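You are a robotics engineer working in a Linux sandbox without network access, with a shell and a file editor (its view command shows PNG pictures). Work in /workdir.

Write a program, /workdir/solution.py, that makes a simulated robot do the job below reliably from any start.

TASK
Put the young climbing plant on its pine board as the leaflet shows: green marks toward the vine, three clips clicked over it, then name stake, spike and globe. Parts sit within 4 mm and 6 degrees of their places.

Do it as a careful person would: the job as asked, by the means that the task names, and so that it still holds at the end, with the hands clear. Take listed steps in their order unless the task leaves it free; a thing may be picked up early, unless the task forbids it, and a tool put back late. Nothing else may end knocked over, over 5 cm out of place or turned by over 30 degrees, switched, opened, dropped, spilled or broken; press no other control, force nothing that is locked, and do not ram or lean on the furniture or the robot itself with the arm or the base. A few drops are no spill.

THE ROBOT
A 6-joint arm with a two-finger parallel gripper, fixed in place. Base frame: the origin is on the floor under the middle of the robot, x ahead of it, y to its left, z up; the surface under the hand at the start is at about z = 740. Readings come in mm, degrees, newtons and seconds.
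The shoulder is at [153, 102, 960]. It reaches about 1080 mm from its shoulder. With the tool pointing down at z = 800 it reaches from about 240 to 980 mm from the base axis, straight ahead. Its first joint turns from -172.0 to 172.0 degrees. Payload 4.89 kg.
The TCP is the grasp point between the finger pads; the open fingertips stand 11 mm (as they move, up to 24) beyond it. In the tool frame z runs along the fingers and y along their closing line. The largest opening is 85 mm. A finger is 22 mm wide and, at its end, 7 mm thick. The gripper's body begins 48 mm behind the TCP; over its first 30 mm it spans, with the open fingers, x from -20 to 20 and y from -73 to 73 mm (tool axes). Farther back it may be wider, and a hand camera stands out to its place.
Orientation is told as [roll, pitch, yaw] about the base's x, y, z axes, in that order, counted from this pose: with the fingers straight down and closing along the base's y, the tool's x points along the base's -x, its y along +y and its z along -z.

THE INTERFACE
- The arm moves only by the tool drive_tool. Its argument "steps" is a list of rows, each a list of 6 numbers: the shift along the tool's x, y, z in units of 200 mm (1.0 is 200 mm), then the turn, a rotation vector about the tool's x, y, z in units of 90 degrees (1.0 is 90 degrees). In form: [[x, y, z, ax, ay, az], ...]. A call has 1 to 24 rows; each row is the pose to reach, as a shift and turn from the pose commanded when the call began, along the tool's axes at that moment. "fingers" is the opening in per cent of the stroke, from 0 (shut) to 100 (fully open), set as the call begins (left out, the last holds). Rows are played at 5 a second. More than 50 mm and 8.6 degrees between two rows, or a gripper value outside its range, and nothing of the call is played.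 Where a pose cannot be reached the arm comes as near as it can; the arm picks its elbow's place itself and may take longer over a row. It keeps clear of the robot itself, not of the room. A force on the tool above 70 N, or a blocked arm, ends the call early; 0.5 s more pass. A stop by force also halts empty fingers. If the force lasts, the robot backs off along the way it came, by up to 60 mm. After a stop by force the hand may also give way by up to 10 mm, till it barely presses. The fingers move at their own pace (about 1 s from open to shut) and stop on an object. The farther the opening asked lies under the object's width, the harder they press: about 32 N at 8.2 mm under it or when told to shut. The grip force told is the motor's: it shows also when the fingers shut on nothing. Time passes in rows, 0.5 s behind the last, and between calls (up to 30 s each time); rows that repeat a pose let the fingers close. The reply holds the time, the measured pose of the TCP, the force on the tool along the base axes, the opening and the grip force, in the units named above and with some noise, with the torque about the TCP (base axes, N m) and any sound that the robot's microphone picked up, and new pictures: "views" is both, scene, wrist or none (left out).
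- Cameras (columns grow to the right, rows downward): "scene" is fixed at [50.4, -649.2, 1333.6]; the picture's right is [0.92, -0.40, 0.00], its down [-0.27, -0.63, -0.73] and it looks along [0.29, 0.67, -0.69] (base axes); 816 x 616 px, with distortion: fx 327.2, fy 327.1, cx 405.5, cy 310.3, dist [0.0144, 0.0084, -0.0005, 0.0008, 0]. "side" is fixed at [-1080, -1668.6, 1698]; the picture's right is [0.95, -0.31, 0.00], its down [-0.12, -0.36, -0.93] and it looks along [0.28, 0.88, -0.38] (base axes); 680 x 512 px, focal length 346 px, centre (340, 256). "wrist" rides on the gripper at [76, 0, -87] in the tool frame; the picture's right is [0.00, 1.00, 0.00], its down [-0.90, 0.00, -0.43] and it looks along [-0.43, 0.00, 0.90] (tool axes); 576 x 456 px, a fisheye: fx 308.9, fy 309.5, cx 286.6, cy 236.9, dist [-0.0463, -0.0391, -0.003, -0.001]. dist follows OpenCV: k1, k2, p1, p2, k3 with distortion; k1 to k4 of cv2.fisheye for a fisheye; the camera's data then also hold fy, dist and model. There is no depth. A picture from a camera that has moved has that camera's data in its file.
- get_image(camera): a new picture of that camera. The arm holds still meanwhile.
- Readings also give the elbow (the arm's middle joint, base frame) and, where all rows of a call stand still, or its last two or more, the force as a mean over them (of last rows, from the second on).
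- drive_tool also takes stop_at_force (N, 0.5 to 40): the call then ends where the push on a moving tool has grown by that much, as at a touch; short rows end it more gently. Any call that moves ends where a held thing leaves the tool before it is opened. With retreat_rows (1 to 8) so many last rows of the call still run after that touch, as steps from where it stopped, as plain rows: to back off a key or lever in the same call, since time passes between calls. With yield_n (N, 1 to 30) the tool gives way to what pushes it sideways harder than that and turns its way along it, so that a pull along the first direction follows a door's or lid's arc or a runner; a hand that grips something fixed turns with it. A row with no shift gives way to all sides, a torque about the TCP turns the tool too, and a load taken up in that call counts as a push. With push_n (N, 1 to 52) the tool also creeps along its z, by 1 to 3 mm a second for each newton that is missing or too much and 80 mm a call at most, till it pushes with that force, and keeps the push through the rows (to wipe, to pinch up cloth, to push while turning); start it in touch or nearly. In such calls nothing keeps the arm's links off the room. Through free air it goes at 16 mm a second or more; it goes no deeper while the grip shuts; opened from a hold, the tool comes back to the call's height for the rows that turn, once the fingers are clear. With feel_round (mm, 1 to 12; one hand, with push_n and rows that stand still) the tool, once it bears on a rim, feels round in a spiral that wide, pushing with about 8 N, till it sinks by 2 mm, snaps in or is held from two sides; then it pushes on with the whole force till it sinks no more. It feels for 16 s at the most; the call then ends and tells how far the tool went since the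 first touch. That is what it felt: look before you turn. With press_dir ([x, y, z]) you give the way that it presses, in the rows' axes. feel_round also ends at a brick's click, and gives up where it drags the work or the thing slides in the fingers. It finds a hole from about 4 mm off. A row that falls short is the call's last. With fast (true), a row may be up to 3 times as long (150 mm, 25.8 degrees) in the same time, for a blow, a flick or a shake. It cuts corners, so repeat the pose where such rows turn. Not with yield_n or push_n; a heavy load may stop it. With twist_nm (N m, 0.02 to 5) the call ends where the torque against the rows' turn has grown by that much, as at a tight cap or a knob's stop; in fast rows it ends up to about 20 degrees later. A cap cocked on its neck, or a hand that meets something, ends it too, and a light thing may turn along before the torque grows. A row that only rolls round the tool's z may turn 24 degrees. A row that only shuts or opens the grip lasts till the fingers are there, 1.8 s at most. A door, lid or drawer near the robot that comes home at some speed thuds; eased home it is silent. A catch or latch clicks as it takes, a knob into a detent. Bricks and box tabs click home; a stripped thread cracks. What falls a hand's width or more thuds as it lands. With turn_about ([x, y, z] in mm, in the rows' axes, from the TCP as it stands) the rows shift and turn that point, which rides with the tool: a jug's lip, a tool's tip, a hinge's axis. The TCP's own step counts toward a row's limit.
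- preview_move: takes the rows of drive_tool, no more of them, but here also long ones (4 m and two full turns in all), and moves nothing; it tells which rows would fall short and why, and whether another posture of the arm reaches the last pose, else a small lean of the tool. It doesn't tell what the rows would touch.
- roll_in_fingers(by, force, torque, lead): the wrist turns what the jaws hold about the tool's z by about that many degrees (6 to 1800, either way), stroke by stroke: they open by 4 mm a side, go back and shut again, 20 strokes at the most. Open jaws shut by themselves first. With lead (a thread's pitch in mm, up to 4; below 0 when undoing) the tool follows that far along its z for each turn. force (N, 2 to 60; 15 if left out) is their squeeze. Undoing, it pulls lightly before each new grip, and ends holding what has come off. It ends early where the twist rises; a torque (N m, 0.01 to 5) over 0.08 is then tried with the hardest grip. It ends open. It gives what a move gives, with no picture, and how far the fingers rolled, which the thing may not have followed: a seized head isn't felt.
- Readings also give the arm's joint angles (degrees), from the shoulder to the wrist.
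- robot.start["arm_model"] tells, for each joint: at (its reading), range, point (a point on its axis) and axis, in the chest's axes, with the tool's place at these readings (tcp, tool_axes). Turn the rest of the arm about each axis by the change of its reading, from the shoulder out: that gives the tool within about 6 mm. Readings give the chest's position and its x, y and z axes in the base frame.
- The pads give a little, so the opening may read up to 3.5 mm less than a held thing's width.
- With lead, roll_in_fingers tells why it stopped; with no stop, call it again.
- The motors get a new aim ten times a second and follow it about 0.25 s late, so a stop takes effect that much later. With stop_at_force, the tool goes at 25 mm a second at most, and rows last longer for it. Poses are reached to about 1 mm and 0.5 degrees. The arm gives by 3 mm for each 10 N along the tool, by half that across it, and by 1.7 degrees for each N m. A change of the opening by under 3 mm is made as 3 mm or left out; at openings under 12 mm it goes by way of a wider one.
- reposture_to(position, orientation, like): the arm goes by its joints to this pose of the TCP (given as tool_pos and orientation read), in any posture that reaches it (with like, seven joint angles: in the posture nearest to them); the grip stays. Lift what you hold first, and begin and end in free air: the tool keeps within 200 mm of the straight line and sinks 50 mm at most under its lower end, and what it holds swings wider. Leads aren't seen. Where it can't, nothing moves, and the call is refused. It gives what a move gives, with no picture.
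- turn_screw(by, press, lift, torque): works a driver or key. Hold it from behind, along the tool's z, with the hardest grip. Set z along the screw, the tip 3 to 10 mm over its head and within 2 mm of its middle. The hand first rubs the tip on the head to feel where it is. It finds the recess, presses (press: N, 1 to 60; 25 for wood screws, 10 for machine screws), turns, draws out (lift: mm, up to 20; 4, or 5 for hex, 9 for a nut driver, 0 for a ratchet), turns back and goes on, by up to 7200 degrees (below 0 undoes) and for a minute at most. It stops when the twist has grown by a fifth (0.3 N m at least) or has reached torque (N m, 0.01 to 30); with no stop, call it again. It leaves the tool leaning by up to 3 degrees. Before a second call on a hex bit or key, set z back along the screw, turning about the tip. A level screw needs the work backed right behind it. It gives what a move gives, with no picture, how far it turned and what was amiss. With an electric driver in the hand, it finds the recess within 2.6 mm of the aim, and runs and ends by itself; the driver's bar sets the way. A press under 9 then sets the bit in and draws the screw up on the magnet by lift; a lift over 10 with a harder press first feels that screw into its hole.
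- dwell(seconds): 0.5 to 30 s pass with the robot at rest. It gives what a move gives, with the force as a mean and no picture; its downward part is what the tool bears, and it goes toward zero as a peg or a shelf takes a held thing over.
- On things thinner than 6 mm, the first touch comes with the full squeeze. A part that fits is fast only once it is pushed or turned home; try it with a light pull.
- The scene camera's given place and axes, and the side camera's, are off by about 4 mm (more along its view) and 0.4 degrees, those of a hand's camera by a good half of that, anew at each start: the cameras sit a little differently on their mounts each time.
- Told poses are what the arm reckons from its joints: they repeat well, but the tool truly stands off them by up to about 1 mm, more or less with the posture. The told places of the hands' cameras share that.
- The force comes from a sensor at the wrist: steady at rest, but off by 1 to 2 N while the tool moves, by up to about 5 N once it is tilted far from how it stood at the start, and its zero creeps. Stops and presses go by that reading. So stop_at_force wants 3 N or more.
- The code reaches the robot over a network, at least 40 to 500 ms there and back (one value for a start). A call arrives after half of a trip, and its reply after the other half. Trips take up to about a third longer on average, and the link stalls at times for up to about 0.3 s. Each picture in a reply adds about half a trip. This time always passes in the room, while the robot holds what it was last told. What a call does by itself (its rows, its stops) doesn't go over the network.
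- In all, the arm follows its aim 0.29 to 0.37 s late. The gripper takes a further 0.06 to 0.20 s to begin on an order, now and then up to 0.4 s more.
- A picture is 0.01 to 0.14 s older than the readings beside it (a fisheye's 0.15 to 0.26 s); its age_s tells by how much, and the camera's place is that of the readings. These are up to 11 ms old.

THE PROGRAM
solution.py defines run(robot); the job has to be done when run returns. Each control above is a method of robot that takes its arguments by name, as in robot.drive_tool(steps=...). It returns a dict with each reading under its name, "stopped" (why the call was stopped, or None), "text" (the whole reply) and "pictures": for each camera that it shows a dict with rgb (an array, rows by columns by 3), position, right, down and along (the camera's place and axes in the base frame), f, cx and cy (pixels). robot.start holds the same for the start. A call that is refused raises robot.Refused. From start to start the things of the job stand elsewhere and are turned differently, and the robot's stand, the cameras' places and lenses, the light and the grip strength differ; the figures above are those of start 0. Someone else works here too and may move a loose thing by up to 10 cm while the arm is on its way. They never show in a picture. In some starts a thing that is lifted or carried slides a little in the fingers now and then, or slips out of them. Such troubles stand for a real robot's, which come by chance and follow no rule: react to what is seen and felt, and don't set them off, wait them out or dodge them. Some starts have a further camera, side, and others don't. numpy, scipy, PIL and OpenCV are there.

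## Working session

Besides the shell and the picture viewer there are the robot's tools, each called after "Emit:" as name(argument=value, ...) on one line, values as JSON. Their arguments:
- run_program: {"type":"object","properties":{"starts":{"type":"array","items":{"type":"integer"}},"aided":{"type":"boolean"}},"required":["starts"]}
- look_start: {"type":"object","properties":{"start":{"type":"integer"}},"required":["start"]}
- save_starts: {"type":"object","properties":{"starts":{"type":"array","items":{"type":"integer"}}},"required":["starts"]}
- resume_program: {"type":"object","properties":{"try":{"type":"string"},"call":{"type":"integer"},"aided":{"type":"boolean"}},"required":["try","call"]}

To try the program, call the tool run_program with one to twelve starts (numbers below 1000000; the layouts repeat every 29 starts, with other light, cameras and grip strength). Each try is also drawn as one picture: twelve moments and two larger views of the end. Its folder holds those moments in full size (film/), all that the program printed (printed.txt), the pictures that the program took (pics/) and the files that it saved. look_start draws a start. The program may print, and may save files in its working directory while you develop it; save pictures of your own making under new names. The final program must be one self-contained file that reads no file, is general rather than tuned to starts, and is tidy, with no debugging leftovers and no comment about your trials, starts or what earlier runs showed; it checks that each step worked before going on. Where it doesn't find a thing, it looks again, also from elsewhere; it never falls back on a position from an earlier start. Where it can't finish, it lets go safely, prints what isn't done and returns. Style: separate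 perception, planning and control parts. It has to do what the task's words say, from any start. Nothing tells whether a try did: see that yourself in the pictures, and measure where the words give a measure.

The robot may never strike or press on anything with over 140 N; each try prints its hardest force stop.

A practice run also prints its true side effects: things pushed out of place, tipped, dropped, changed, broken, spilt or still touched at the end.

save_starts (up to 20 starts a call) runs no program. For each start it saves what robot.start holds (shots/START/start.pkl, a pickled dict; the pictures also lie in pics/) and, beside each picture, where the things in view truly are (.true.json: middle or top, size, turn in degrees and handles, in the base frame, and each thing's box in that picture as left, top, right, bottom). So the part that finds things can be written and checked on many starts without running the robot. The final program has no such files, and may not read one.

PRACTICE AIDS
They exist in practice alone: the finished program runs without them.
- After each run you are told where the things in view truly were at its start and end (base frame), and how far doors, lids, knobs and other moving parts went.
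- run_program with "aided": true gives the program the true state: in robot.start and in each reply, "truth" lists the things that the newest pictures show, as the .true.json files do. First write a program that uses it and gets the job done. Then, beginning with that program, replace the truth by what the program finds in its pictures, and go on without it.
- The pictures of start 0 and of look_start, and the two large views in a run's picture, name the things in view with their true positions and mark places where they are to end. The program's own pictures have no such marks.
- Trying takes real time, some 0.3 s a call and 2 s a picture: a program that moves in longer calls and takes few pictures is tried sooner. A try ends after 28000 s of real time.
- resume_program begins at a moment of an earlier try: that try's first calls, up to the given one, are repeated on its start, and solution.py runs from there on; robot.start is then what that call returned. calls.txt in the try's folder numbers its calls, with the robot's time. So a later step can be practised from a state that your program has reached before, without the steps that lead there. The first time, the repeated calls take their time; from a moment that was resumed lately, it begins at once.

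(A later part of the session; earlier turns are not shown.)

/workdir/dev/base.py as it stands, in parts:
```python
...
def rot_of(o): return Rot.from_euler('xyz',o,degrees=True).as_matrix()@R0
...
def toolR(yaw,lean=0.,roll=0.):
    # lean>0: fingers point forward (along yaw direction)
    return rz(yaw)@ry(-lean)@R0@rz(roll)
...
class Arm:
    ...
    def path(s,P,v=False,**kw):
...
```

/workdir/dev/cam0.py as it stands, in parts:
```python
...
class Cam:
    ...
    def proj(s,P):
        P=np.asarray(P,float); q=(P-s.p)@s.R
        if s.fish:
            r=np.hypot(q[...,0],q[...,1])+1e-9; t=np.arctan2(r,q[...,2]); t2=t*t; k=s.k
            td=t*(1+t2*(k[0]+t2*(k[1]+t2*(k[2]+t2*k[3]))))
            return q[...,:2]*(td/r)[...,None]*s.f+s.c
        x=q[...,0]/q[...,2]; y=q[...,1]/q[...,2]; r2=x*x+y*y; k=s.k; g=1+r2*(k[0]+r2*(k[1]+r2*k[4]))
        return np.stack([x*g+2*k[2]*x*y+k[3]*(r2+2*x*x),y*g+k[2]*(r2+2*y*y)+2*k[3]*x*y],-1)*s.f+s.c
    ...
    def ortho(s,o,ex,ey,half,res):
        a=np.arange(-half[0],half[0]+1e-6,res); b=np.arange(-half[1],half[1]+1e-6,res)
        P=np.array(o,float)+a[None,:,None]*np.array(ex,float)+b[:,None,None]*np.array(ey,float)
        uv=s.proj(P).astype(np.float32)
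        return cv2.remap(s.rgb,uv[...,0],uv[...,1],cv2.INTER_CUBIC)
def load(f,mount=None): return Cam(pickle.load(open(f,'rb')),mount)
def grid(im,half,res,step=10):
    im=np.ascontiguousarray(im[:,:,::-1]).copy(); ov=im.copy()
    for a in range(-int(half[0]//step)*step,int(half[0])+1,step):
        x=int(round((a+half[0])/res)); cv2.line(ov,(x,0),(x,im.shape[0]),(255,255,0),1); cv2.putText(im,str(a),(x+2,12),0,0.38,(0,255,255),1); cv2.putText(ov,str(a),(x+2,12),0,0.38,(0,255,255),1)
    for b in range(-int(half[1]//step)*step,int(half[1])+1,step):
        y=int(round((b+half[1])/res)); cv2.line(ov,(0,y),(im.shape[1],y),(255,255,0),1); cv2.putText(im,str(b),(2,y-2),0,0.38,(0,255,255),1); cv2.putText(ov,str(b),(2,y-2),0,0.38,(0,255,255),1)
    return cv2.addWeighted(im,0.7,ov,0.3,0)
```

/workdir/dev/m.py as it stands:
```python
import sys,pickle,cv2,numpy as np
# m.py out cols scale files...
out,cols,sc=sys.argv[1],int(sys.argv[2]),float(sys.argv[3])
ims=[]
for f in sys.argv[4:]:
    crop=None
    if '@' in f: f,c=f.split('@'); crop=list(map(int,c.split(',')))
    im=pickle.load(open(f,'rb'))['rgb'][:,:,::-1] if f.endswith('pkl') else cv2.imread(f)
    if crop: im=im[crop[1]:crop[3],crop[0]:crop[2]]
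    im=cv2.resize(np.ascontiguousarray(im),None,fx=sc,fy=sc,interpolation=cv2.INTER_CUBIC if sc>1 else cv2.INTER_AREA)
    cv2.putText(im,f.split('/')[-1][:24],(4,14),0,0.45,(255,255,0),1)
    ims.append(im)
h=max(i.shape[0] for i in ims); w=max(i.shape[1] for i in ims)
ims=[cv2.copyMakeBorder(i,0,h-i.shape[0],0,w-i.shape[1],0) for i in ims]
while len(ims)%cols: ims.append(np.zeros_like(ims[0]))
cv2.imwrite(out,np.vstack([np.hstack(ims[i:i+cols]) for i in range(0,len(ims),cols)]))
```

View /workdir/v/a.png

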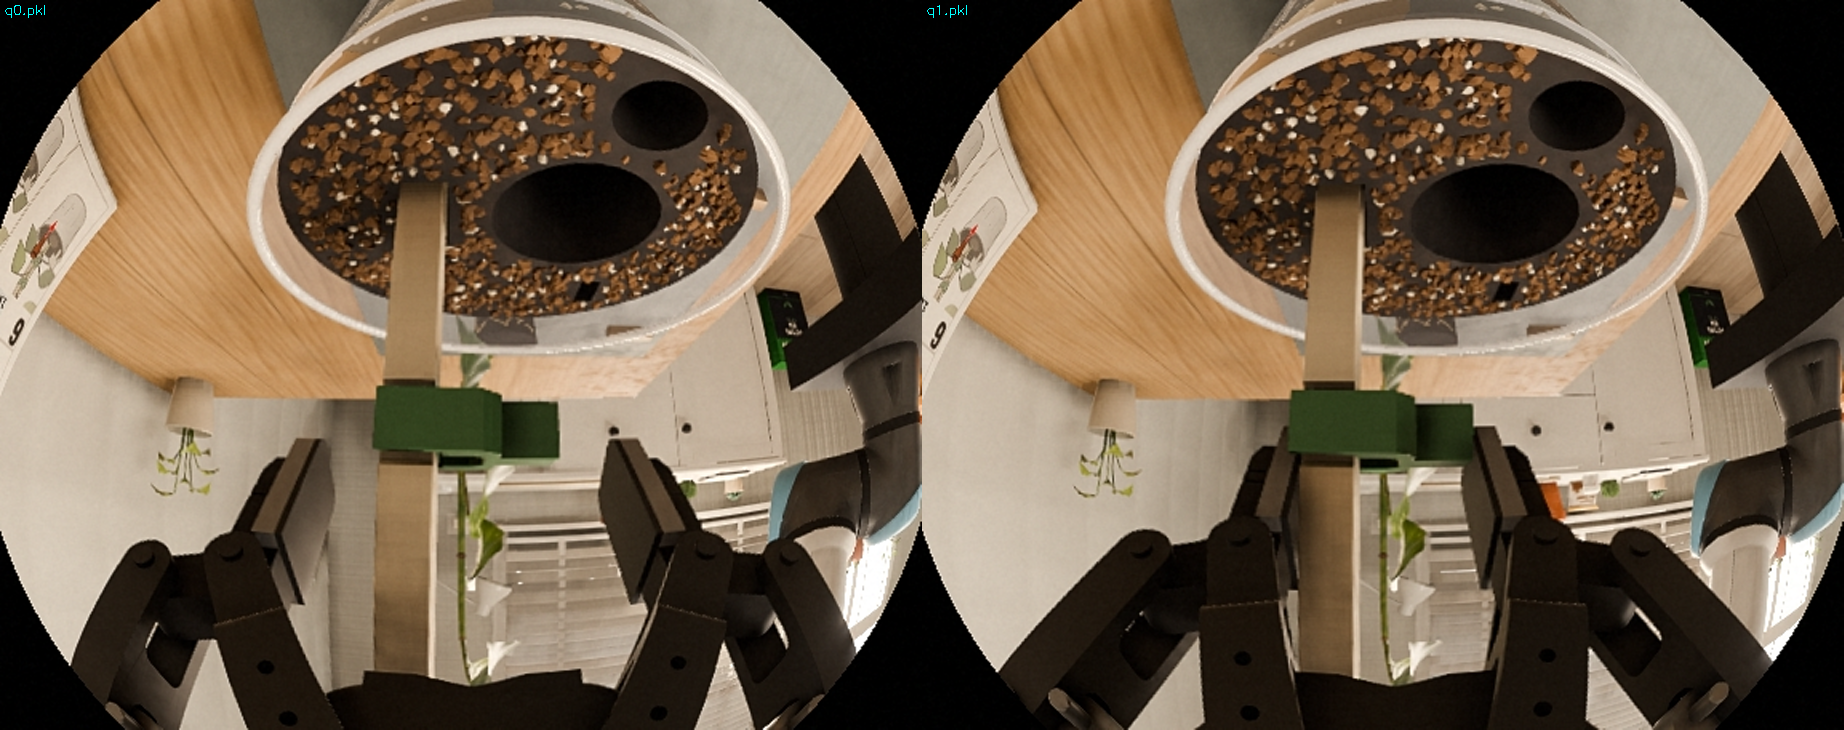

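```bash
cd /workdir
python3 - <<'E'
import pickle,json,numpy as np
for s in (0,1,9,18):
    d=pickle.load(open(f'shots/{s}/start.pkl','rb'))
    print(s,d.keys() if s==0 else '', d['tool_pos'],d['orientation'],d['joint angles'],d['chest position'],d['chest axes'])
    if s in(0,18): print(json.dumps(d['arm_model']))
S=set()
for s in range(40):
    for cam in ['side','wrist','scene']:
        try: th=json.load(open(f'shots/{s}/pics/000_{cam}.true.json'))['things']
        except: continue
        for t in th: S.add((t['name'],tuple(t['size'])))
for x in sorted(S): print(x)
for s in range(29):
    d=pickle.load(open(f'shots/{s}/start.pkl','rb')); print(s,d['tool_pos'],d['orientation'],d['joint angles'],d['chest position'],list(d['pictures']))
E
python3 dev/m.py v/a.png 3 1.1 runs/004_start0/plant?.pkl runs/003_start0/plant1.pkl
```

```text
0 dict_keys(['stopped', 'text', 'time_s', 'tool_pos', 'orientation', 'force', 'moment', 'grip_width', 'grasp_force', 'joint angles', 'elbow', 'chest position', 'chest axes', 'pictures', 'arm_model']) [563.0, -278.1, 1086.0] [0.0, 0.0, 0.0] [-42.5, 9.5, 0.0, 87.9, 97.5, 90.0, -42.5] [-0.0, 0.2, 960.0] [[1.0, 0.0004, 0.0], [-0.0004, 1.0, 0.0], [0.0, 0.0, 1.0]]
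{"at": [-42.45, 9.52, 0.0, 87.94, 97.45, 90.0, -42.46], "range": [[-170.0, 170.0], [-95.0, 112.0], [0.0, 0.0], [2.0, 164.0], [-66.0, 273.0], [-170.0, 170.0], [-175.0, 175.0]], "point": [[60.0, 0.0, 0.0], [153.2, 101.8, 0.0], [153.2, 101.8, 0.0], [116.6, -42.3, 419.1], [403.4, -304.7, 368.2], [489.1, -211.0, 368.2], [562.9, -278.4, 268.2]], "axis": [[0.0, 0.0, 1.0], [0.675, 0.7378, 0.0], [0.0, 0.0, 0.0], [0.675, 0.7378, 0.0], [-0.675, -0.7378, 0.0], [-0.7378, 0.675, 0.0003], [-0.0002, 0.0002, -1.0]], "slides": [false, false, false, false, false, false, false], "tcp": [562.8, -278.4, 126.1], "tool_axes": [[-1.0, -0.0002, 0.0002], [-0.0002, 1.0, 0.0002], [-0.0002, 0.0002, -1.0]]}
1  [565.6, 77.3, 1107.0] [0.0, 0.0, 0.0] [-6.5, 0.4, 0.0, 94.9, 95.3, 90.0, -6.5] [0.0, -0.0, 959.9] [[1.0, 0.0, 0.0], [0.0, 1.0, 0.0], [0.0, 0.0, 1.0]]
9  [470.8, 207.1, 1087.8] [-0.1, 0.0, 0.0] [9.9, -6.5, 0.0, 104.2, 97.7, 90.1, 9.8] [-0.1, 0.1, 960.0] [[1.0, 0.0, 0.0], [0.0, 1.0, 0.0], [0.0, 0.0, 1.0]]
18  [512.9, -241.9, 1062.5] [0.0, 0.1, 0.1] [-43.2, 1.6, 0.0, 100.2, 101.8, 90.1, -43.3] [-0.2, 0.1, 960.0] [[1.0, 0.0004, 0.0], [-0.0004, 1.0, 0.0], [0.0, 0.0, 1.0]]
{"at": [-43.23, 1.64, 0.0, 100.18, 101.78, 90.06, -43.28], "range": [[-170.0, 170.0], [-95.0, 112.0], [0.0, 0.0], [2.0, 164.0], [-66.0, 273.0], [-170.0, 170.0], [-175.0, 175.0]], "point": [[60.0, 0.0, 0.0], [154.5, 100.6, 0.0], [154.5, 100.6, 0.0], [73.6, -3.2, 424.8], [353.2, -266.0, 344.5], [440.2, -173.4, 344.5], [512.9, -242.0, 244.5]], "axis": [[0.0, 0.0, 1.0], [0.6849, 0.7287, 0.0], [0.0, 0.0, 0.0], [0.6849, 0.7287, 0.0], [-0.6849, -0.7287, 0.0], [-0.7287, 0.6849, 0.0007], [-0.0013, -0.0003, -1.0]], "slides": [false, false, false, false, false, false, false], "tcp": [512.7, -242.0, 102.4], "tool_axes": [[-1.0, -0.0009, 0.0013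], [-0.0009, 1.0, -0.0003], [-0.0013, -0.0003, -1.0]]}
('blue watering globe', (48.0, 48.0, 96.0))
('clay watering spike', (30.0, 29.0, 78.0))
('fern green pothos', (145.0, 128.0, 184.0))
('filled nursery pot', (154.0, 154.0, 125.0))
('green vine clip', (33.0, 14.0, 42.0))
('grey glazed pot', (88.0, 88.0, 80.0))
('notched pine board', (30.0, 400.0, 12.0))
('staking kit board', (840.0, 320.0, 43.0))
('staking leaflet', (420.0, 193.0, 265.0))
('white name stake', (46.0, 2.0, 88.0))
('young climbing plant', (256.0, 68.0, 338.0))
0 [563.0, -278.1, 1086.0] [0.0, 0.0, 0.0] [-42.5, 9.5, 0.0, 87.9, 97.5, 90.0, -42.5] [-0.0, 0.2, 960.0] ['scene', 'wrist', 'side']
1 [565.6, 77.3, 1107.0] [0.0, 0.0, 0.0] [-6.5, 0.4, 0.0, 94.9, 95.3, 90.0, -6.5] [0.0, -0.0, 959.9] ['scene', 'wrist', 'side']
2 [557.0, 59.1, 1112.6] [-0.1, 0.0, 0.0] [-8.7, -1.1, 0.0, 95.5, 94.4, 90.1, -8.7] [-0.1, -0.3, 960.1] ['scene', 'wrist', 'side']
3 [507.7, 382.0, 1052.3] [0.0, 0.0, 0.0] [27.3, 12.2, 0.0, 89.8, 101.9, 90.0, 27.3] [0.3, 0.0, 960.0] ['scene', 'wrist', 'side']
4 [628.3, -110.7, 1136.1] [0.0, 0.0, 0.0] [-24.4, 9.6, 0.0, 80.5, 90.2, 90.0, -24.4] [0.1, -0.0, 959.9] ['scene', 'wrist', 'side']
5 [434.2, -346.3, 1108.2] [0.0, 0.0, -0.1] [-58.0, 0.2, 0.0, 94.9, 95.1, 90.0, -58.0] [0.1, -0.2, 960.1] ['scene', 'wrist', 'side']
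6 [323.2, -332.2, 1118.1] [0.0, 0.0, 0.0] [-70.1, -12.2, 0.0, 104.4, 92.3, 90.0, -70.1] [0.1, 0.1, 960.1] ['scene', 'wrist', 'side']
7 [558.8, 45.6, 1127.0] [0.0, 0.0, -0.1] [-10.3, -1.2, 0.0, 93.5, 92.3, 90.0, -10.2] [-0.2, -0.0, 960.0] ['scene', 'wrist', 'side']
8 [429.3, 254.2, 1052.7] [0.0, 0.0, 0.1] [17.1, -7.3, 0.0, 110.1, 102.8, 90.0, 17.1] [-0.1, -0.1, 960.1] ['scene', 'wrist', 'side']
9 [470.8, 207.1, 1087.8] [-0.1, 0.0, 0.0] [9.9, -6.5, 0.0, 104.2, 97.7, 90.1, 9.8] [-0.1, 0.1, 960.0] ['scene', 'wrist', 'side']
10 [559.8, -26.6, 1043.0] [0.0, 0.1, 0.0] [-18.6, 0.5, 0.0, 104.3, 104.7, 90.0, -18.6] [-0.1, -0.0, 960.0] ['scene', 'wrist', 'side']
11 [557.5, -55.9, 1117.6] [0.0, 0.1, -0.1] [-21.9, -1.2, 0.0, 94.9, 93.7, 90.0, -21.9] [-0.1, -0.0, 960.0] ['scene', 'wrist', 'side']
12 [285.0, -463.4, 1129.4] [0.0, 0.0, 0.0] [-79.2, 0.8, 0.0, 91.2, 92.0, 90.0, -79.2] [-0.2, -0.1, 960.1] ['scene', 'wrist', 'side']
13 [484.0, -339.9, 1092.4] [0.0, 0.0, 0.1] [-53.0, 5.1, 0.0, 92.1, 97.1, 90.0, -53.1] [-0.0, 0.2, 960.0] ['scene', 'wrist', 'side']
14 [450.1, -326.4, 1134.2] [-0.1, 0.0, -0.1] [-55.2, -0.2, 0.0, 91.5, 91.3, 90.0, -55.1] [0.2, 0.0, 960.0] ['scene', 'wrist', 'side']
15 [500.1, -103.2, 1064.2] [0.0, 0.0, 0.0] [-30.4, -7.2, 0.0, 108.3, 101.1, 90.0, -30.4] [0.0, -0.0, 959.9] ['scene', 'wrist', 'side']
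16 [546.8, 122.6, 1040.1] [0.0, 0.0, 0.0] [-1.3, 0.7, 0.0, 104.5, 105.2, 90.0, -1.4] [-0.1, -0.0, 960.1] ['scene', 'wrist', 'side']
17 [151.6, 537.3, 1049.8] [0.1, 0.0, 0.0] [66.1, 6.3, 0.0, 97.1, 103.5, 90.0, 66.1] [-0.0, -0.1, 959.8] ['scene', 'wrist', 'side']
18 [512.9, -241.9, 1062.5] [0.0, 0.1, 0.1] [-43.2, 1.6, 0.0, 100.2, 101.8, 90.1, -43.3] [-0.2, 0.1, 960.0] ['scene', 'wrist', 'side']
19 [417.4, 269.2, 1061.5] [0.0, 0.0, -0.1] [19.5, -7.7, 0.0, 109.2, 101.4, 90.0, 19.7] [0.0, 0.0, 960.1] ['scene', 'wrist', 'side']
20 [545.7, -129.1, 1143.1] [0.0, -0.1, 0.2] [-30.4, -1.1, 0.0, 91.1, 90.1, 89.9, -30.5] [0.1, -0.0, 960.0] ['scene', 'wrist', 'side']
21 [543.8, -153.0, 1069.3] [0.0, 0.0, 0.0] [-32.8, 0.6, 0.0, 100.2, 100.8, 90.0, -32.8] [0.0, -0.0, 960.0] ['scene', 'wrist', 'side']
22 [348.9, -355.7, 1122.6] [0.0, 0.0, 0.0] [-68.0, -7.2, 0.0, 99.7, 92.5, 90.0, -68.0] [0.1, -0.0, 960.1] ['scene', 'wrist', 'side']
23 [312.2, -386.0, 1113.0] [0.1, 0.1, 0.0] [-73.7, -6.7, 0.0, 100.6, 93.8, 90.0, -73.7] [0.1, 0.2, 960.1] ['scene', 'wrist', 'side']
24 [351.4, -250.4, 1073.4] [0.1, -0.1, 0.0] [-61.1, -17.6, 0.0, 114.9, 97.3, 89.9, -61.2] [-0.1, -0.3, 959.8] ['scene', 'wrist', 'side']
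25 [559.7, -10.9, 1147.0] [-0.1, 0.1, 0.0] [-16.7, -1.3, 0.0, 90.7, 89.3, 90.1, -16.7] [-0.0, 0.2, 960.0] ['scene', 'wrist', 'side']
26 [556.0, -71.4, 1041.2] [0.0, 0.0, 0.0] [-23.7, 0.6, 0.0, 104.4, 105.0, 90.0, -23.7] [0.0, 0.0, 960.1] ['scene', 'wrist', 'side']
27 [510.3, 110.7, 1052.0] [0.0, 0.0, -0.1] [-3.0, -5.1, 0.0, 108.3, 103.1, 90.0, -2.9] [0.1, -0.1, 960.2] ['scene', 'wrist', 'side']
28 [259.3, 365.6, 1124.3] [0.0, 0.0, 0.0] [42.7, -13.3, 0.0, 104.4, 91.1, 90.0, 42.6] [0.1, -0.0, 960.1] ['scene', 'wrist', 'side']
```

View /workdir/v/a.png

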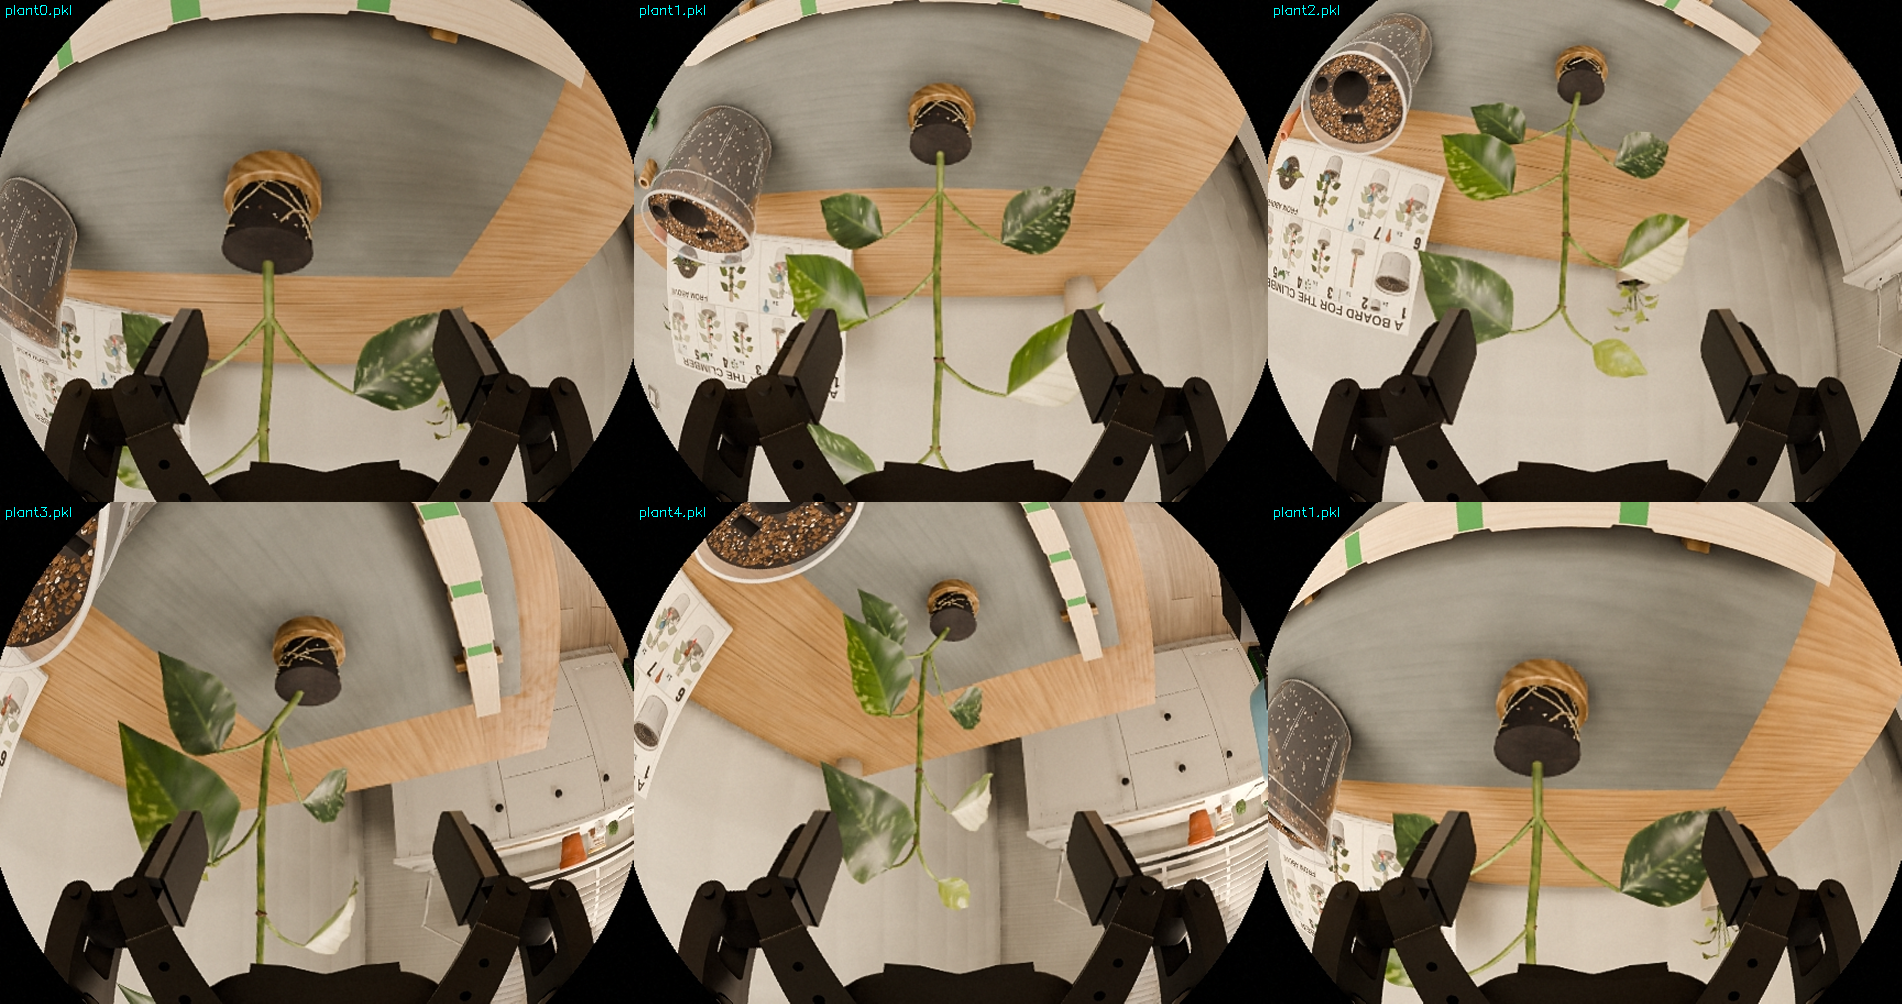

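```bash
cd /workdir; python3 - <<'E'
import sys; sys.path.insert(0,'dev')
from cam0 import *
from base import rot_of
ims=[]
for k in range(1,5):
    c=load(f'runs/005_start0/hand{k}.pkl'); d=c.d; R=rot_of(d['orientation']); p=np.array(d['tool_pos'])
    v=R.T@(c.p-p); print(k,v.round(),d['grip'])
    ex=R[:,0] if abs(v[1])>abs(v[0]) else R[:,1]
    ims.append(grid(c.ortho(p-R[:,2]*90,ex,R[:,2],(120,130),0.5),(120,130),0.5,20))
cv2.imwrite('v/a.png',np.hstack(ims))
E
```

```text
1 [ 222. -415. -384.] 84.9
2 [  21. -334. -233.] 84.9
3 [ 334.   19. -184.] 84.9
4 [ 335.   20. -182.] 9.2
```

View /workdir/v/a.png

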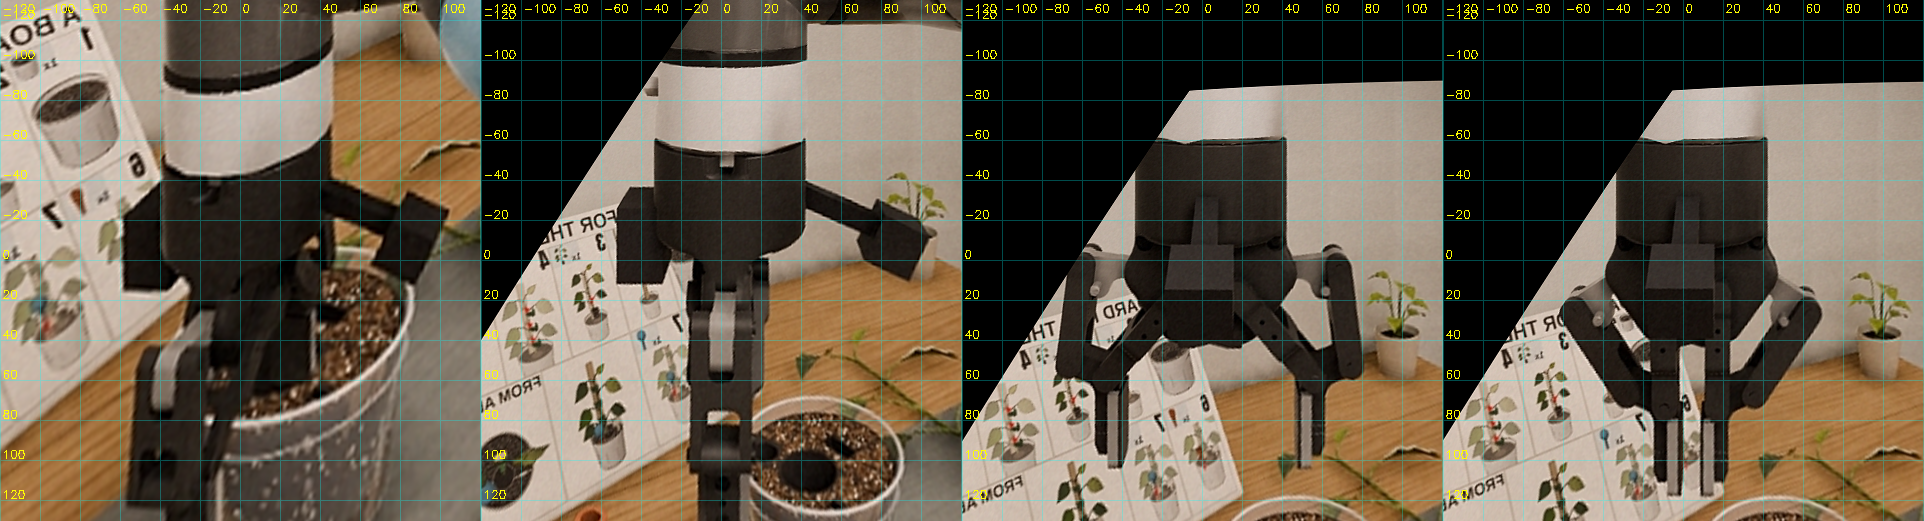

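```bash
mkdir -p /workdir/src; cd /workdir; cat > src/10_geometry.py <<'E'
import math

import cv2
import numpy as np
from scipy.optimize import least_squares
from scipy.spatial.transform import Rotation

# ======================================================================================
# Geometry (millimetres and degrees throughout)
# ======================================================================================

X, Y, Z = np.eye(3)
TOOL_DOWN = np.diag([-1.0, 1.0, -1.0])


def unit(v):
    v = np.asarray(v, float)
    return v / np.linalg.norm(v, axis=-1, keepdims=True)


def wrap(angle):
    return (angle + 180.0) % 360.0 - 180.0


def heading(yaw):
    return np.array([math.cos(math.radians(yaw)), math.sin(math.radians(yaw)), 0.0])


def bearing(v):
    return math.degrees(math.atan2(v[1], v[0]))


def flat(v):
    return float(math.hypot(v[0], v[1]))


def rot_x(angle):
    c, s = math.cos(math.radians(angle)), math.sin(math.radians(angle))
    return np.array([[1, 0, 0], [0, c, -s], [0, s, c]])


def rot_y(angle):
    c, s = math.cos(math.radians(angle)), math.sin(math.radians(angle))
    return np.array([[c, 0, s], [0, 1, 0], [-s, 0, c]])


def rot_z(angle):
    c, s = math.cos(math.radians(angle)), math.sin(math.radians(angle))
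    return np.array([[c, -s, 0], [s, c, 0], [0, 0, 1]])


def rot_vec(vector):
    return cv2.Rodrigues(np.radians(np.asarray(vector, float)))[0]


def vec_of(rotation):
    return Rotation.from_matrix(rotation).as_rotvec(degrees=True)


def tool_axes(yaw, lean=0.0, roll=0.0):
    """Fingers pointing down, leaned forward along yaw, then rolled about themselves."""
    return rot_z(yaw) @ rot_y(-lean) @ TOOL_DOWN @ rot_z(roll)


class Pose:
    """A rigid frame: origin p, axes as the columns of R."""

    def __init__(self, p=(0, 0, 0), R=None):
        self.p = np.array(p, float)
        self.R = np.eye(3) if R is None else np.array(R, float)

    @staticmethod
    def upright(x, y, z, yaw=0.0):
        return Pose((x, y, z), rot_z(yaw))

    def __matmul__(self, other):
        return Pose(self.p + self.R @ other.p, self.R @ other.R)

    def __call__(self, points):
        return np.asarray(points, float) @ self.R.T + self.p

    def local(self, points):
        return (np.asarray(points, float) - self.p) @ self.R

    def inverse(self):
        return Pose(-self.R.T @ self.p, self.R.T)

    def shifted(self, by):
        return Pose(self.p + by, self.R)

    def nudged(self, six):
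        """Shifted along and turned about the frame's own axes."""
        return self @ Pose(six[:3], rot_vec(six[3:]))

    def toward(self, other, share):
        turn = vec_of(self.R.T @ other.R)
        return Pose(self.p + share * (other.p - self.p), self.R @ rot_vec(share * turn))

    def gap_to(self, other):
        cosine = (np.trace(self.R.T @ other.R) - 1) / 2
        return float(np.linalg.norm(other.p - self.p)), math.degrees(math.acos(np.clip(cosine, -1, 1)))

    @property
    def yaw(self):
        return bearing(self.R[:, 0])

    @property
    def tilt(self):
        return math.degrees(math.acos(np.clip(self.R[2, 2], -1, 1)))
E
cat > src/40_arm.py <<'E'


# ======================================================================================
# Planning: the arm's kinematics and the hand's shape
# ======================================================================================

class Kinematics:
    """Closed-form kinematics of the arm in its elbow-up posture."""

    UPPER, FORE, SIDE, WRIST, TOOL = 425.0, 392.1, 134.0, 100.0, 242.1
    LOW = np.array([-160.0, -80.0, 12.0, -55.0, 10.0, -170.0])
    HIGH = np.array([160.0, 100.0, 152.0, 260.0, 162.0, 170.0])

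    def __init__(self, start):
        self.hub = np.array(start["chest position"], float) + start["arm_model"]["point"][0]

    def joints(self, pose):
        """The joint angles for a pose of the TCP, or None where it is out of reach."""
        along = pose.R[:, 2]
        wrist = pose.p - self.TOOL * along - self.hub
        if flat(wrist) < self.SIDE + 40:
            return None
        q1 = bearing(wrist) - math.degrees(math.asin(self.SIDE / flat(wrist)))
        out, left = heading(q1), heading(q1 + 90)
        q5 = math.degrees(math.acos(np.clip(along @ left, -1, 1)))
        pitch = math.atan2(-(along @ out), -along[2])
        r = wrist @ out - self.WRIST * math.cos(pitch)
        h = wrist[2] + self.WRIST * math.sin(pitch)
        cosine = (r * r + h * h - self.UPPER ** 2 - self.FORE ** 2) / (2 * self.UPPER * self.FORE)
        if abs(cosine) > 1:
            return None
        q3 = math.acos(cosine)
        q2 = math.atan2(r, h) - math.atan2(self.FORE * math.sin(q3), self.UPPER + self.FORE * cosine)
        pivot = out * math.cos(pitch) - Z * math.sin(pitch)
        q6 = math.atan2(pose.R[:, 0] @ np.cross(pivot, along), -(pose.R[:, 0] @ pivot))
        q = np.array([q1, math.degrees(q2), math.degrees(q3), math.degrees(q2 + q3 - pitch), q5, math.degrees(q6)])
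        return q if np.all(q >= self.LOW) and np.all(q <= self.HIGH) else None

    def _chain(self, q):
        out, left = heading(q[0]), heading(q[0] + 90)
        q2, q3, q4, q5 = np.radians(q[1:5])
        elbow = self.hub + self.UPPER * (out * math.sin(q2) + Z * math.cos(q2))
        fore = elbow + self.FORE * (out * math.sin(q2 + q3) + Z * math.cos(q2 + q3))
        pitch = q2 + q3 - q4
        pivot = out * math.cos(pitch) - Z * math.sin(pitch)
        along = -math.sin(q5) * (out * math.sin(pitch) + Z * math.cos(pitch)) + math.cos(q5) * left
        return left, elbow, fore, pivot, along, fore + self.SIDE * left + self.WRIST * pivot

    def pose(self, q):
        _, _, _, pivot, along, wrist = self._chain(q)
        q6 = math.radians(q[5])
        x = -pivot * math.cos(q6) + np.cross(pivot, along) * math.sin(q6)
        return Pose(wrist + self.TOOL * along, np.column_stack([x, np.cross(along, x), along]))

    def links(self, q):
        """Capsules (end, end, radius) round the links, from the base to the flange."""
        left, elbow, fore, pivot, along, wrist = self._chain(q)
        knuckle = fore + self.SIDE * left
        return [(self.hub - 260 * Z, self.hub + 20 * Z, 85.0),
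                (self.hub + 138 * left, elbow + 138 * left, 65.0),
                (elbow + 7 * left, fore + 7 * left, 50.0),
                (fore - 15 * left, knuckle, 46.0),
                (knuckle - 25 * pivot, wrist, 46.0),
                (wrist - 25 * along, wrist + 75 * along, 45.0)]


class Prism:
    """A convex outline in a plane of the tool frame, drawn out to both sides of that plane."""

    def __init__(self, outline, across, half):
        outline = cv2.convexHull(np.array(outline, np.float32))[:, 0].astype(float)
        plane = [axis for axis in range(3) if axis != across]
        edges = np.roll(outline, -1, axis=0) - outline
        normals = unit(np.column_stack([edges[:, 1], -edges[:, 0]]))
        self.normals = np.zeros((len(outline), 3))
        self.normals[:, plane] = normals
        self.offsets = np.sum(normals * outline, axis=1)
        self.across, self.half = across, half
        self.corners = np.zeros((2, len(outline), 3))
        self.corners[:, :, plane] = outline
        self.corners[:, :, across] = [[-half], [half]]
        self.corners = self.corners.reshape(-1, 3)

    def distance(self, points):
        """How far points lie outside, never overrated."""
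        beside = (points @ self.normals.T - self.offsets).max(axis=1)
        above = np.abs(points[:, self.across]) - self.half
        return np.where((beside > 0) & (above > 0), np.hypot(beside, above), np.maximum(beside, above))


def round_bar(a, b, radius):
    """The outline of a flat link with round ends."""
    turn = np.radians(np.arange(0, 360, 45) + 22.5)
    ring = 1.04 * radius * np.column_stack([np.cos(turn), np.sin(turn)])
    return np.vstack([ring + a, ring + b])


class Hand:
    """The gripper and its camera as convex pieces in the tool frame, for one opening."""

    _known = {}

    def __init__(self, opening):
        half = opening / 2
        swing = math.asin((half - 5.7) / 57.5)
        self.tip = self.tip_at(opening)
        knuckle = np.array([half + 7.5, self.tip - 44.5])
        outer = knuckle + (18.0, -6.5)
        drive = math.radians(39.8 - 7.4) - swing
        crank = np.array([30.6 + 31.8 * math.cos(drive), -83.5 + 31.8 * math.sin(drive)])
        pad = [(half, self.tip), (half + 8, self.tip), (half + 14, self.tip - 7),
               (half + 14, self.tip - 38), (half, self.tip - 38)]
        finger = [(np.vstack([round_bar(knuckle, outer, 6.5), [(half + 8, self.tip - 16), (half + 14, self.tip - 16)]]), 13.5),
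                  (round_bar(knuckle, (13.2, -77.5), 6.5), 19.5),
                  (round_bar(outer, crank, 7.0), 13.5),
                  (round_bar(crank, (30.6, -83.5), 7.0), 9.0)]
        self.pads = [Prism(np.array(pad) * (side, 1), 0, 11.0) for side in (-1, 1)]
        self.rest = [Prism(outline * (side, 1), 0, width) for outline, width in finger for side in (-1, 1)]
        self.rest += [Prism([(-20, -50), (20, -50), (43, -78), (43, -100), (-43, -100), (-43, -78)], 0, 20.0),
                      Prism([(-20, -72), (20, -72), (38, -100), (38, -150), (-38, -150), (-38, -100)], 1, 27.0),
                      Prism([(-20, -72), (20, -72), (38, -100), (38, -150), (-38, -150), (-38, -100)], 0, 27.0),
                      Prism([(-57, -79), (-28, -79), (-28, -126), (-57, -126)], 1, 20.0),
                      Prism([(64, -95), (89, -81), (100, -104), (75, -118)], 1, 16.0),
                      Prism([(36, -117), (72, -101), (76, -111), (36, -128)], 1, 7.0)]
        self.corners = np.vstack([piece.corners for piece in self.pads + self.rest])

    @staticmethod
    def tip_at(opening):
        """How far the fingertips stand beyond the TCP."""
        return -33.2 + math.sqrt(57.5 ** 2 - (opening / 2 - 5.7) ** 2)

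    @classmethod
    def at(cls, opening):
        key = int(round(np.clip(opening, 0, 85)))
        if key not in cls._known:
            cls._known[key] = cls(key)
        return cls._known[key]

    def distance(self, points, pads=True):
        pieces = self.rest + self.pads if pads else self.rest
        return np.min([piece.distance(points) for piece in pieces], axis=0)


def segment_distance(points, a, b):
    share = np.clip((points - a) @ (b - a) / ((b - a) @ (b - a)), 0, 1)
    return np.linalg.norm(points - a - share[:, None] * (b - a), axis=1)
E
cat src/10_geometry.py src/40_arm.py > dev/lib.py; python3 - <<'E'
import sys; sys.path.insert(0,'dev')
from lib import *
import pickle
from base import rot_of
d=pickle.load(open('shots/0/start.pkl','rb')); K=Kinematics(d)
for p,o in ((d['tool_pos'],d['orientation']),([500.4,-419.9,950.8],[0.1,-9.8,0.0])):
    P=Pose(p,rot_of(o)); q=K.joints(P); print(q.round(1),P.gap_to(K.pose(q)))
print(d['joint angles'],[-59.8, 16.4, 0.0, 102.1, 123.3, 81.5, -59.4])
h=Hand(40); print(h.tip,Hand(85).tip,Hand(0).tip,h.distance(np.array([[0,0,0.],[0,25,0],[0,0,-40],[30,30,-30]])))
# overlay on the hand pictures
from cam0 import load,grid
ims=[]
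for k in (2,3,4):
    c=load(f'runs/005_start0/hand{k}.pkl'); dd=c.d; P=Pose(dd['tool_pos'],rot_of(dd['orientation'])); h=Hand.at(dd['grip'])
    im=cv2.resize(np.ascontiguousarray(c.rgb[:,:,::-1]),None,fx=3,fy=3,interpolation=cv2.INTER_CUBIC); allp=[]
    for pc in h.pads+h.rest:
        uv=(c.proj(P(pc.corners))+0.5)*3; allp.append(uv); cv2.polylines(im,[cv2.convexHull(uv.astype(np.int32))],True,(0,255,255),1)
    m=np.vstack(allp).mean(0).astype(int); im=cv2.copyMakeBorder(im,400,400,400,400,0); ims.append(im[m[1]+100:m[1]+700,m[0]+100:m[0]+700])
cv2.imwrite('v/a.png',np.hstack(ims))
E
```

```text
[-42.4   9.5  88.   97.5  90.  -42.4] (1.2710574864626038e-13, 0.0)
[-59.9  16.4 102.1 123.3  81.5 -59.5] (2.604892696897332e-13, 1.7075472925031877e-06)
[-42.5, 9.5, 0.0, 87.9, 97.5, 90.0, -42.5] [-59.8, 16.4, 0.0, 102.1, 123.3, 81.5, -59.4]
22.493446652187004 10.981557238286655 24.0167807552994 [20.  -5.  10.  10.5]
```

View /workdir/v/a.png

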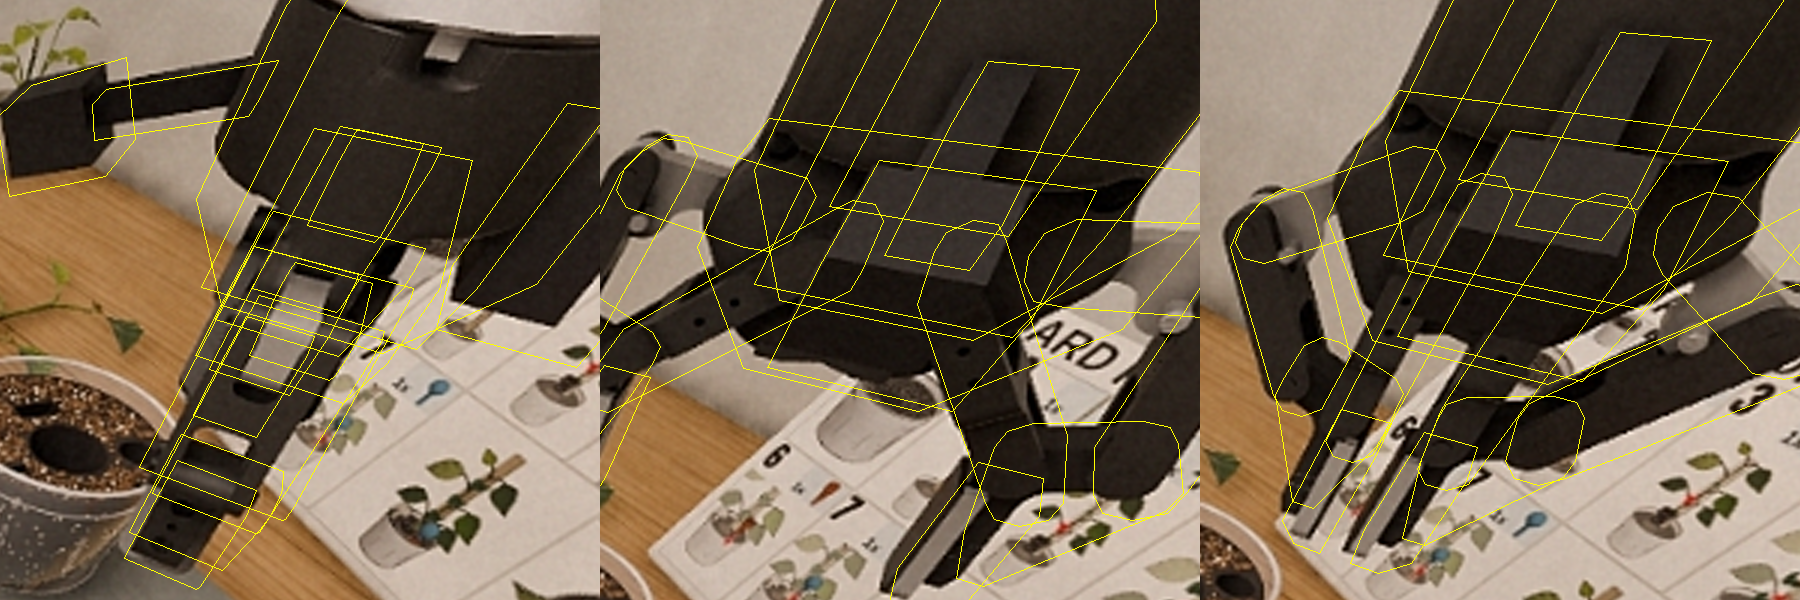

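```bash
cd /workdir; python3 dev/m.py v/a.png 3 0.8 shots/0/pics/000_side.png shots/1/pics/000_side.png shots/1/pics/000_scene.png shots/9/pics/000_scene.png shots/13/pics/000_scene.png shots/18/pics/000_scene.png shots/17/pics/000_scene.png shots/7/pics/000_scene.png shots/21/pics/000_scene.png; python3 - <<'E'
import json,numpy as np
for s in range(29):
    T={}
    for cam in ['side','wrist','scene']:
        for t in json.load(open(f'shots/{s}/pics/000_{cam}.true.json'))['things']: T[t['name']]=t
    b=T['notched pine board']; a=np.radians(b['yaw']); f=np.array([np.cos(a),np.sin(a)]); l=np.array([-f[1],f[0]])
    o=np.array(b['centre'][:2])+109*f-210*l
    out=f"{s} mat {o.round()} robot at f {-o@f:.0f} l {-o@l:.0f} | "
    for n,t in T.items():
        if any(k in n for k in ('leaflet','pothos','glazed','nursery','spike','globe')):
            d=np.array(t['centre'][:2])-o; out+=f"{n.split()[-1][:5]} {d@f:.0f},{d@l:.0f}"+(f" y{t['yaw']-b['yaw']+90:.0f}" if 'leaflet' in n else '')+" | "
    print(out)
E
```

```text
0 mat [ 536. -278.] robot at f -541 l 268 | pot 45,-1 | spike 135,-200 | globe -3,-275 | leafl 371,-130 y-13 | 
1 mat [704.  50.] robot at f -541 l 454 | pot 46,-67 | spike -1,-186 | globe 109,-281 | 
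2 mat [659. -58.] robot at f -424 l 507 | pot 68,-95 | spike -134,-30 | globe 75,-261 | 
3 mat [ 717. -102.] robot at f -455 l 564 | pot 45,0 | spike -94,-111 | globe 109,-316 | potho 493,571 | pot 491,567 | 
4 mat [697. -34.] robot at f -451 l 533 | pot 73,-4 | spike -156,45 | globe 41,-345 | 
5 mat [664. -57.] robot at f -429 l 510 | pot 47,-1 | spike 67,-124 | globe 43,-400 | 
6 mat [715. -43.] robot at f -475 l 536 | pot 66,-4 | spike -60,-225 | globe 128,-263 | 
7 mat [ 687. -119.] robot at f -687 l 119 | pot 53,-43 | spike -108,-46 | globe 1,-395 | 
8 mat [681. -79.] robot at f -407 l 552 | pot 67,-23 | spike -21,-174 | globe 60,-391 | 
9 mat [690. 284.] robot at f -690 l -284 | pot 64,-40 | spike -153,-49 | globe 40,-364 | 
10 mat [673. -68.] robot at f -410 l 538 | pot 44,-1 | spike 137,-235 | globe 117,-316 | 
11 mat [730. -59.] robot at f -464 l 566 | pot 74,-23 | spike 11,-247 | globe -42,-352 | 
12 mat [ 529. -160.] robot at f -529 l 160 | pot 70,-38 | spike -93,-294 | globe 21,-385 | 
13 mat [ 734. -132.] robot at f -436 l 605 | pot 53,-50 | spike -88,-294 | globe 137,-324 | 
14 mat [ 529. -260.] robot at f -529 l 260 | pot 46,0 | spike -79,-457 | globe 40,-338 | 
15 mat [629. -22.] robot at f -429 l 460 | pot 80,16 | spike 81,-159 | globe -4,-313 | 
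16 mat [558. 186.] robot at f -517 l 281 | pot 81,3 | spike -40,-176 | globe 47,-336 | 
17 mat [425. 469.] robot at f -633 l -9 | pot 44,-1 | spike 70,-161 | globe -1,-409 | 
18 mat [ 429. -560.] robot at f -429 l 560 | pot 81,-54 | spike 1,-201 | globe 105,-268 | 
19 mat [670. -66.] robot at f -436 l 513 | pot 80,-66 | spike -40,-195 | globe 99,-323 | 
20 mat [ 735. -128.] robot at f -429 l 610 | pot 47,1 | spike -128,-27 | globe 73,-281 | 
21 mat [ 796. -116.] robot at f -480 l 645 | pot 45,-1 | spike 8,-166 | globe -11,-306 | 
22 mat [533. -66.] robot at f -531 l 75 | pot 67,-41 | spike 26,-218 | globe 66,-352 | 
23 mat [700. -22.] robot at f -479 l 511 | pot 47,1 | spike 31,-117 | globe 50,-397 | 
24 mat [661. -70.] robot at f -400 l 531 | pot 56,-21 | spike -161,-315 | globe 23,-253 | 
25 mat [683. -67.] robot at f -445 l 523 | pot 51,-38 | spike -145,-23 | globe 87,-324 | 
26 mat [ 531. -164.] robot at f -525 l 183 | pot 50,-40 | spike 33,-234 | globe -18,-404 | 
27 mat [722. -48.] robot at f -476 l 544 | pot 62,8 | spike 88,-175 | globe -2,-250 | 
28 mat [558. 191.] robot at f -529 l 259 | pot 66,13 | spike -57,-218 | globe 73,-358 | 
```

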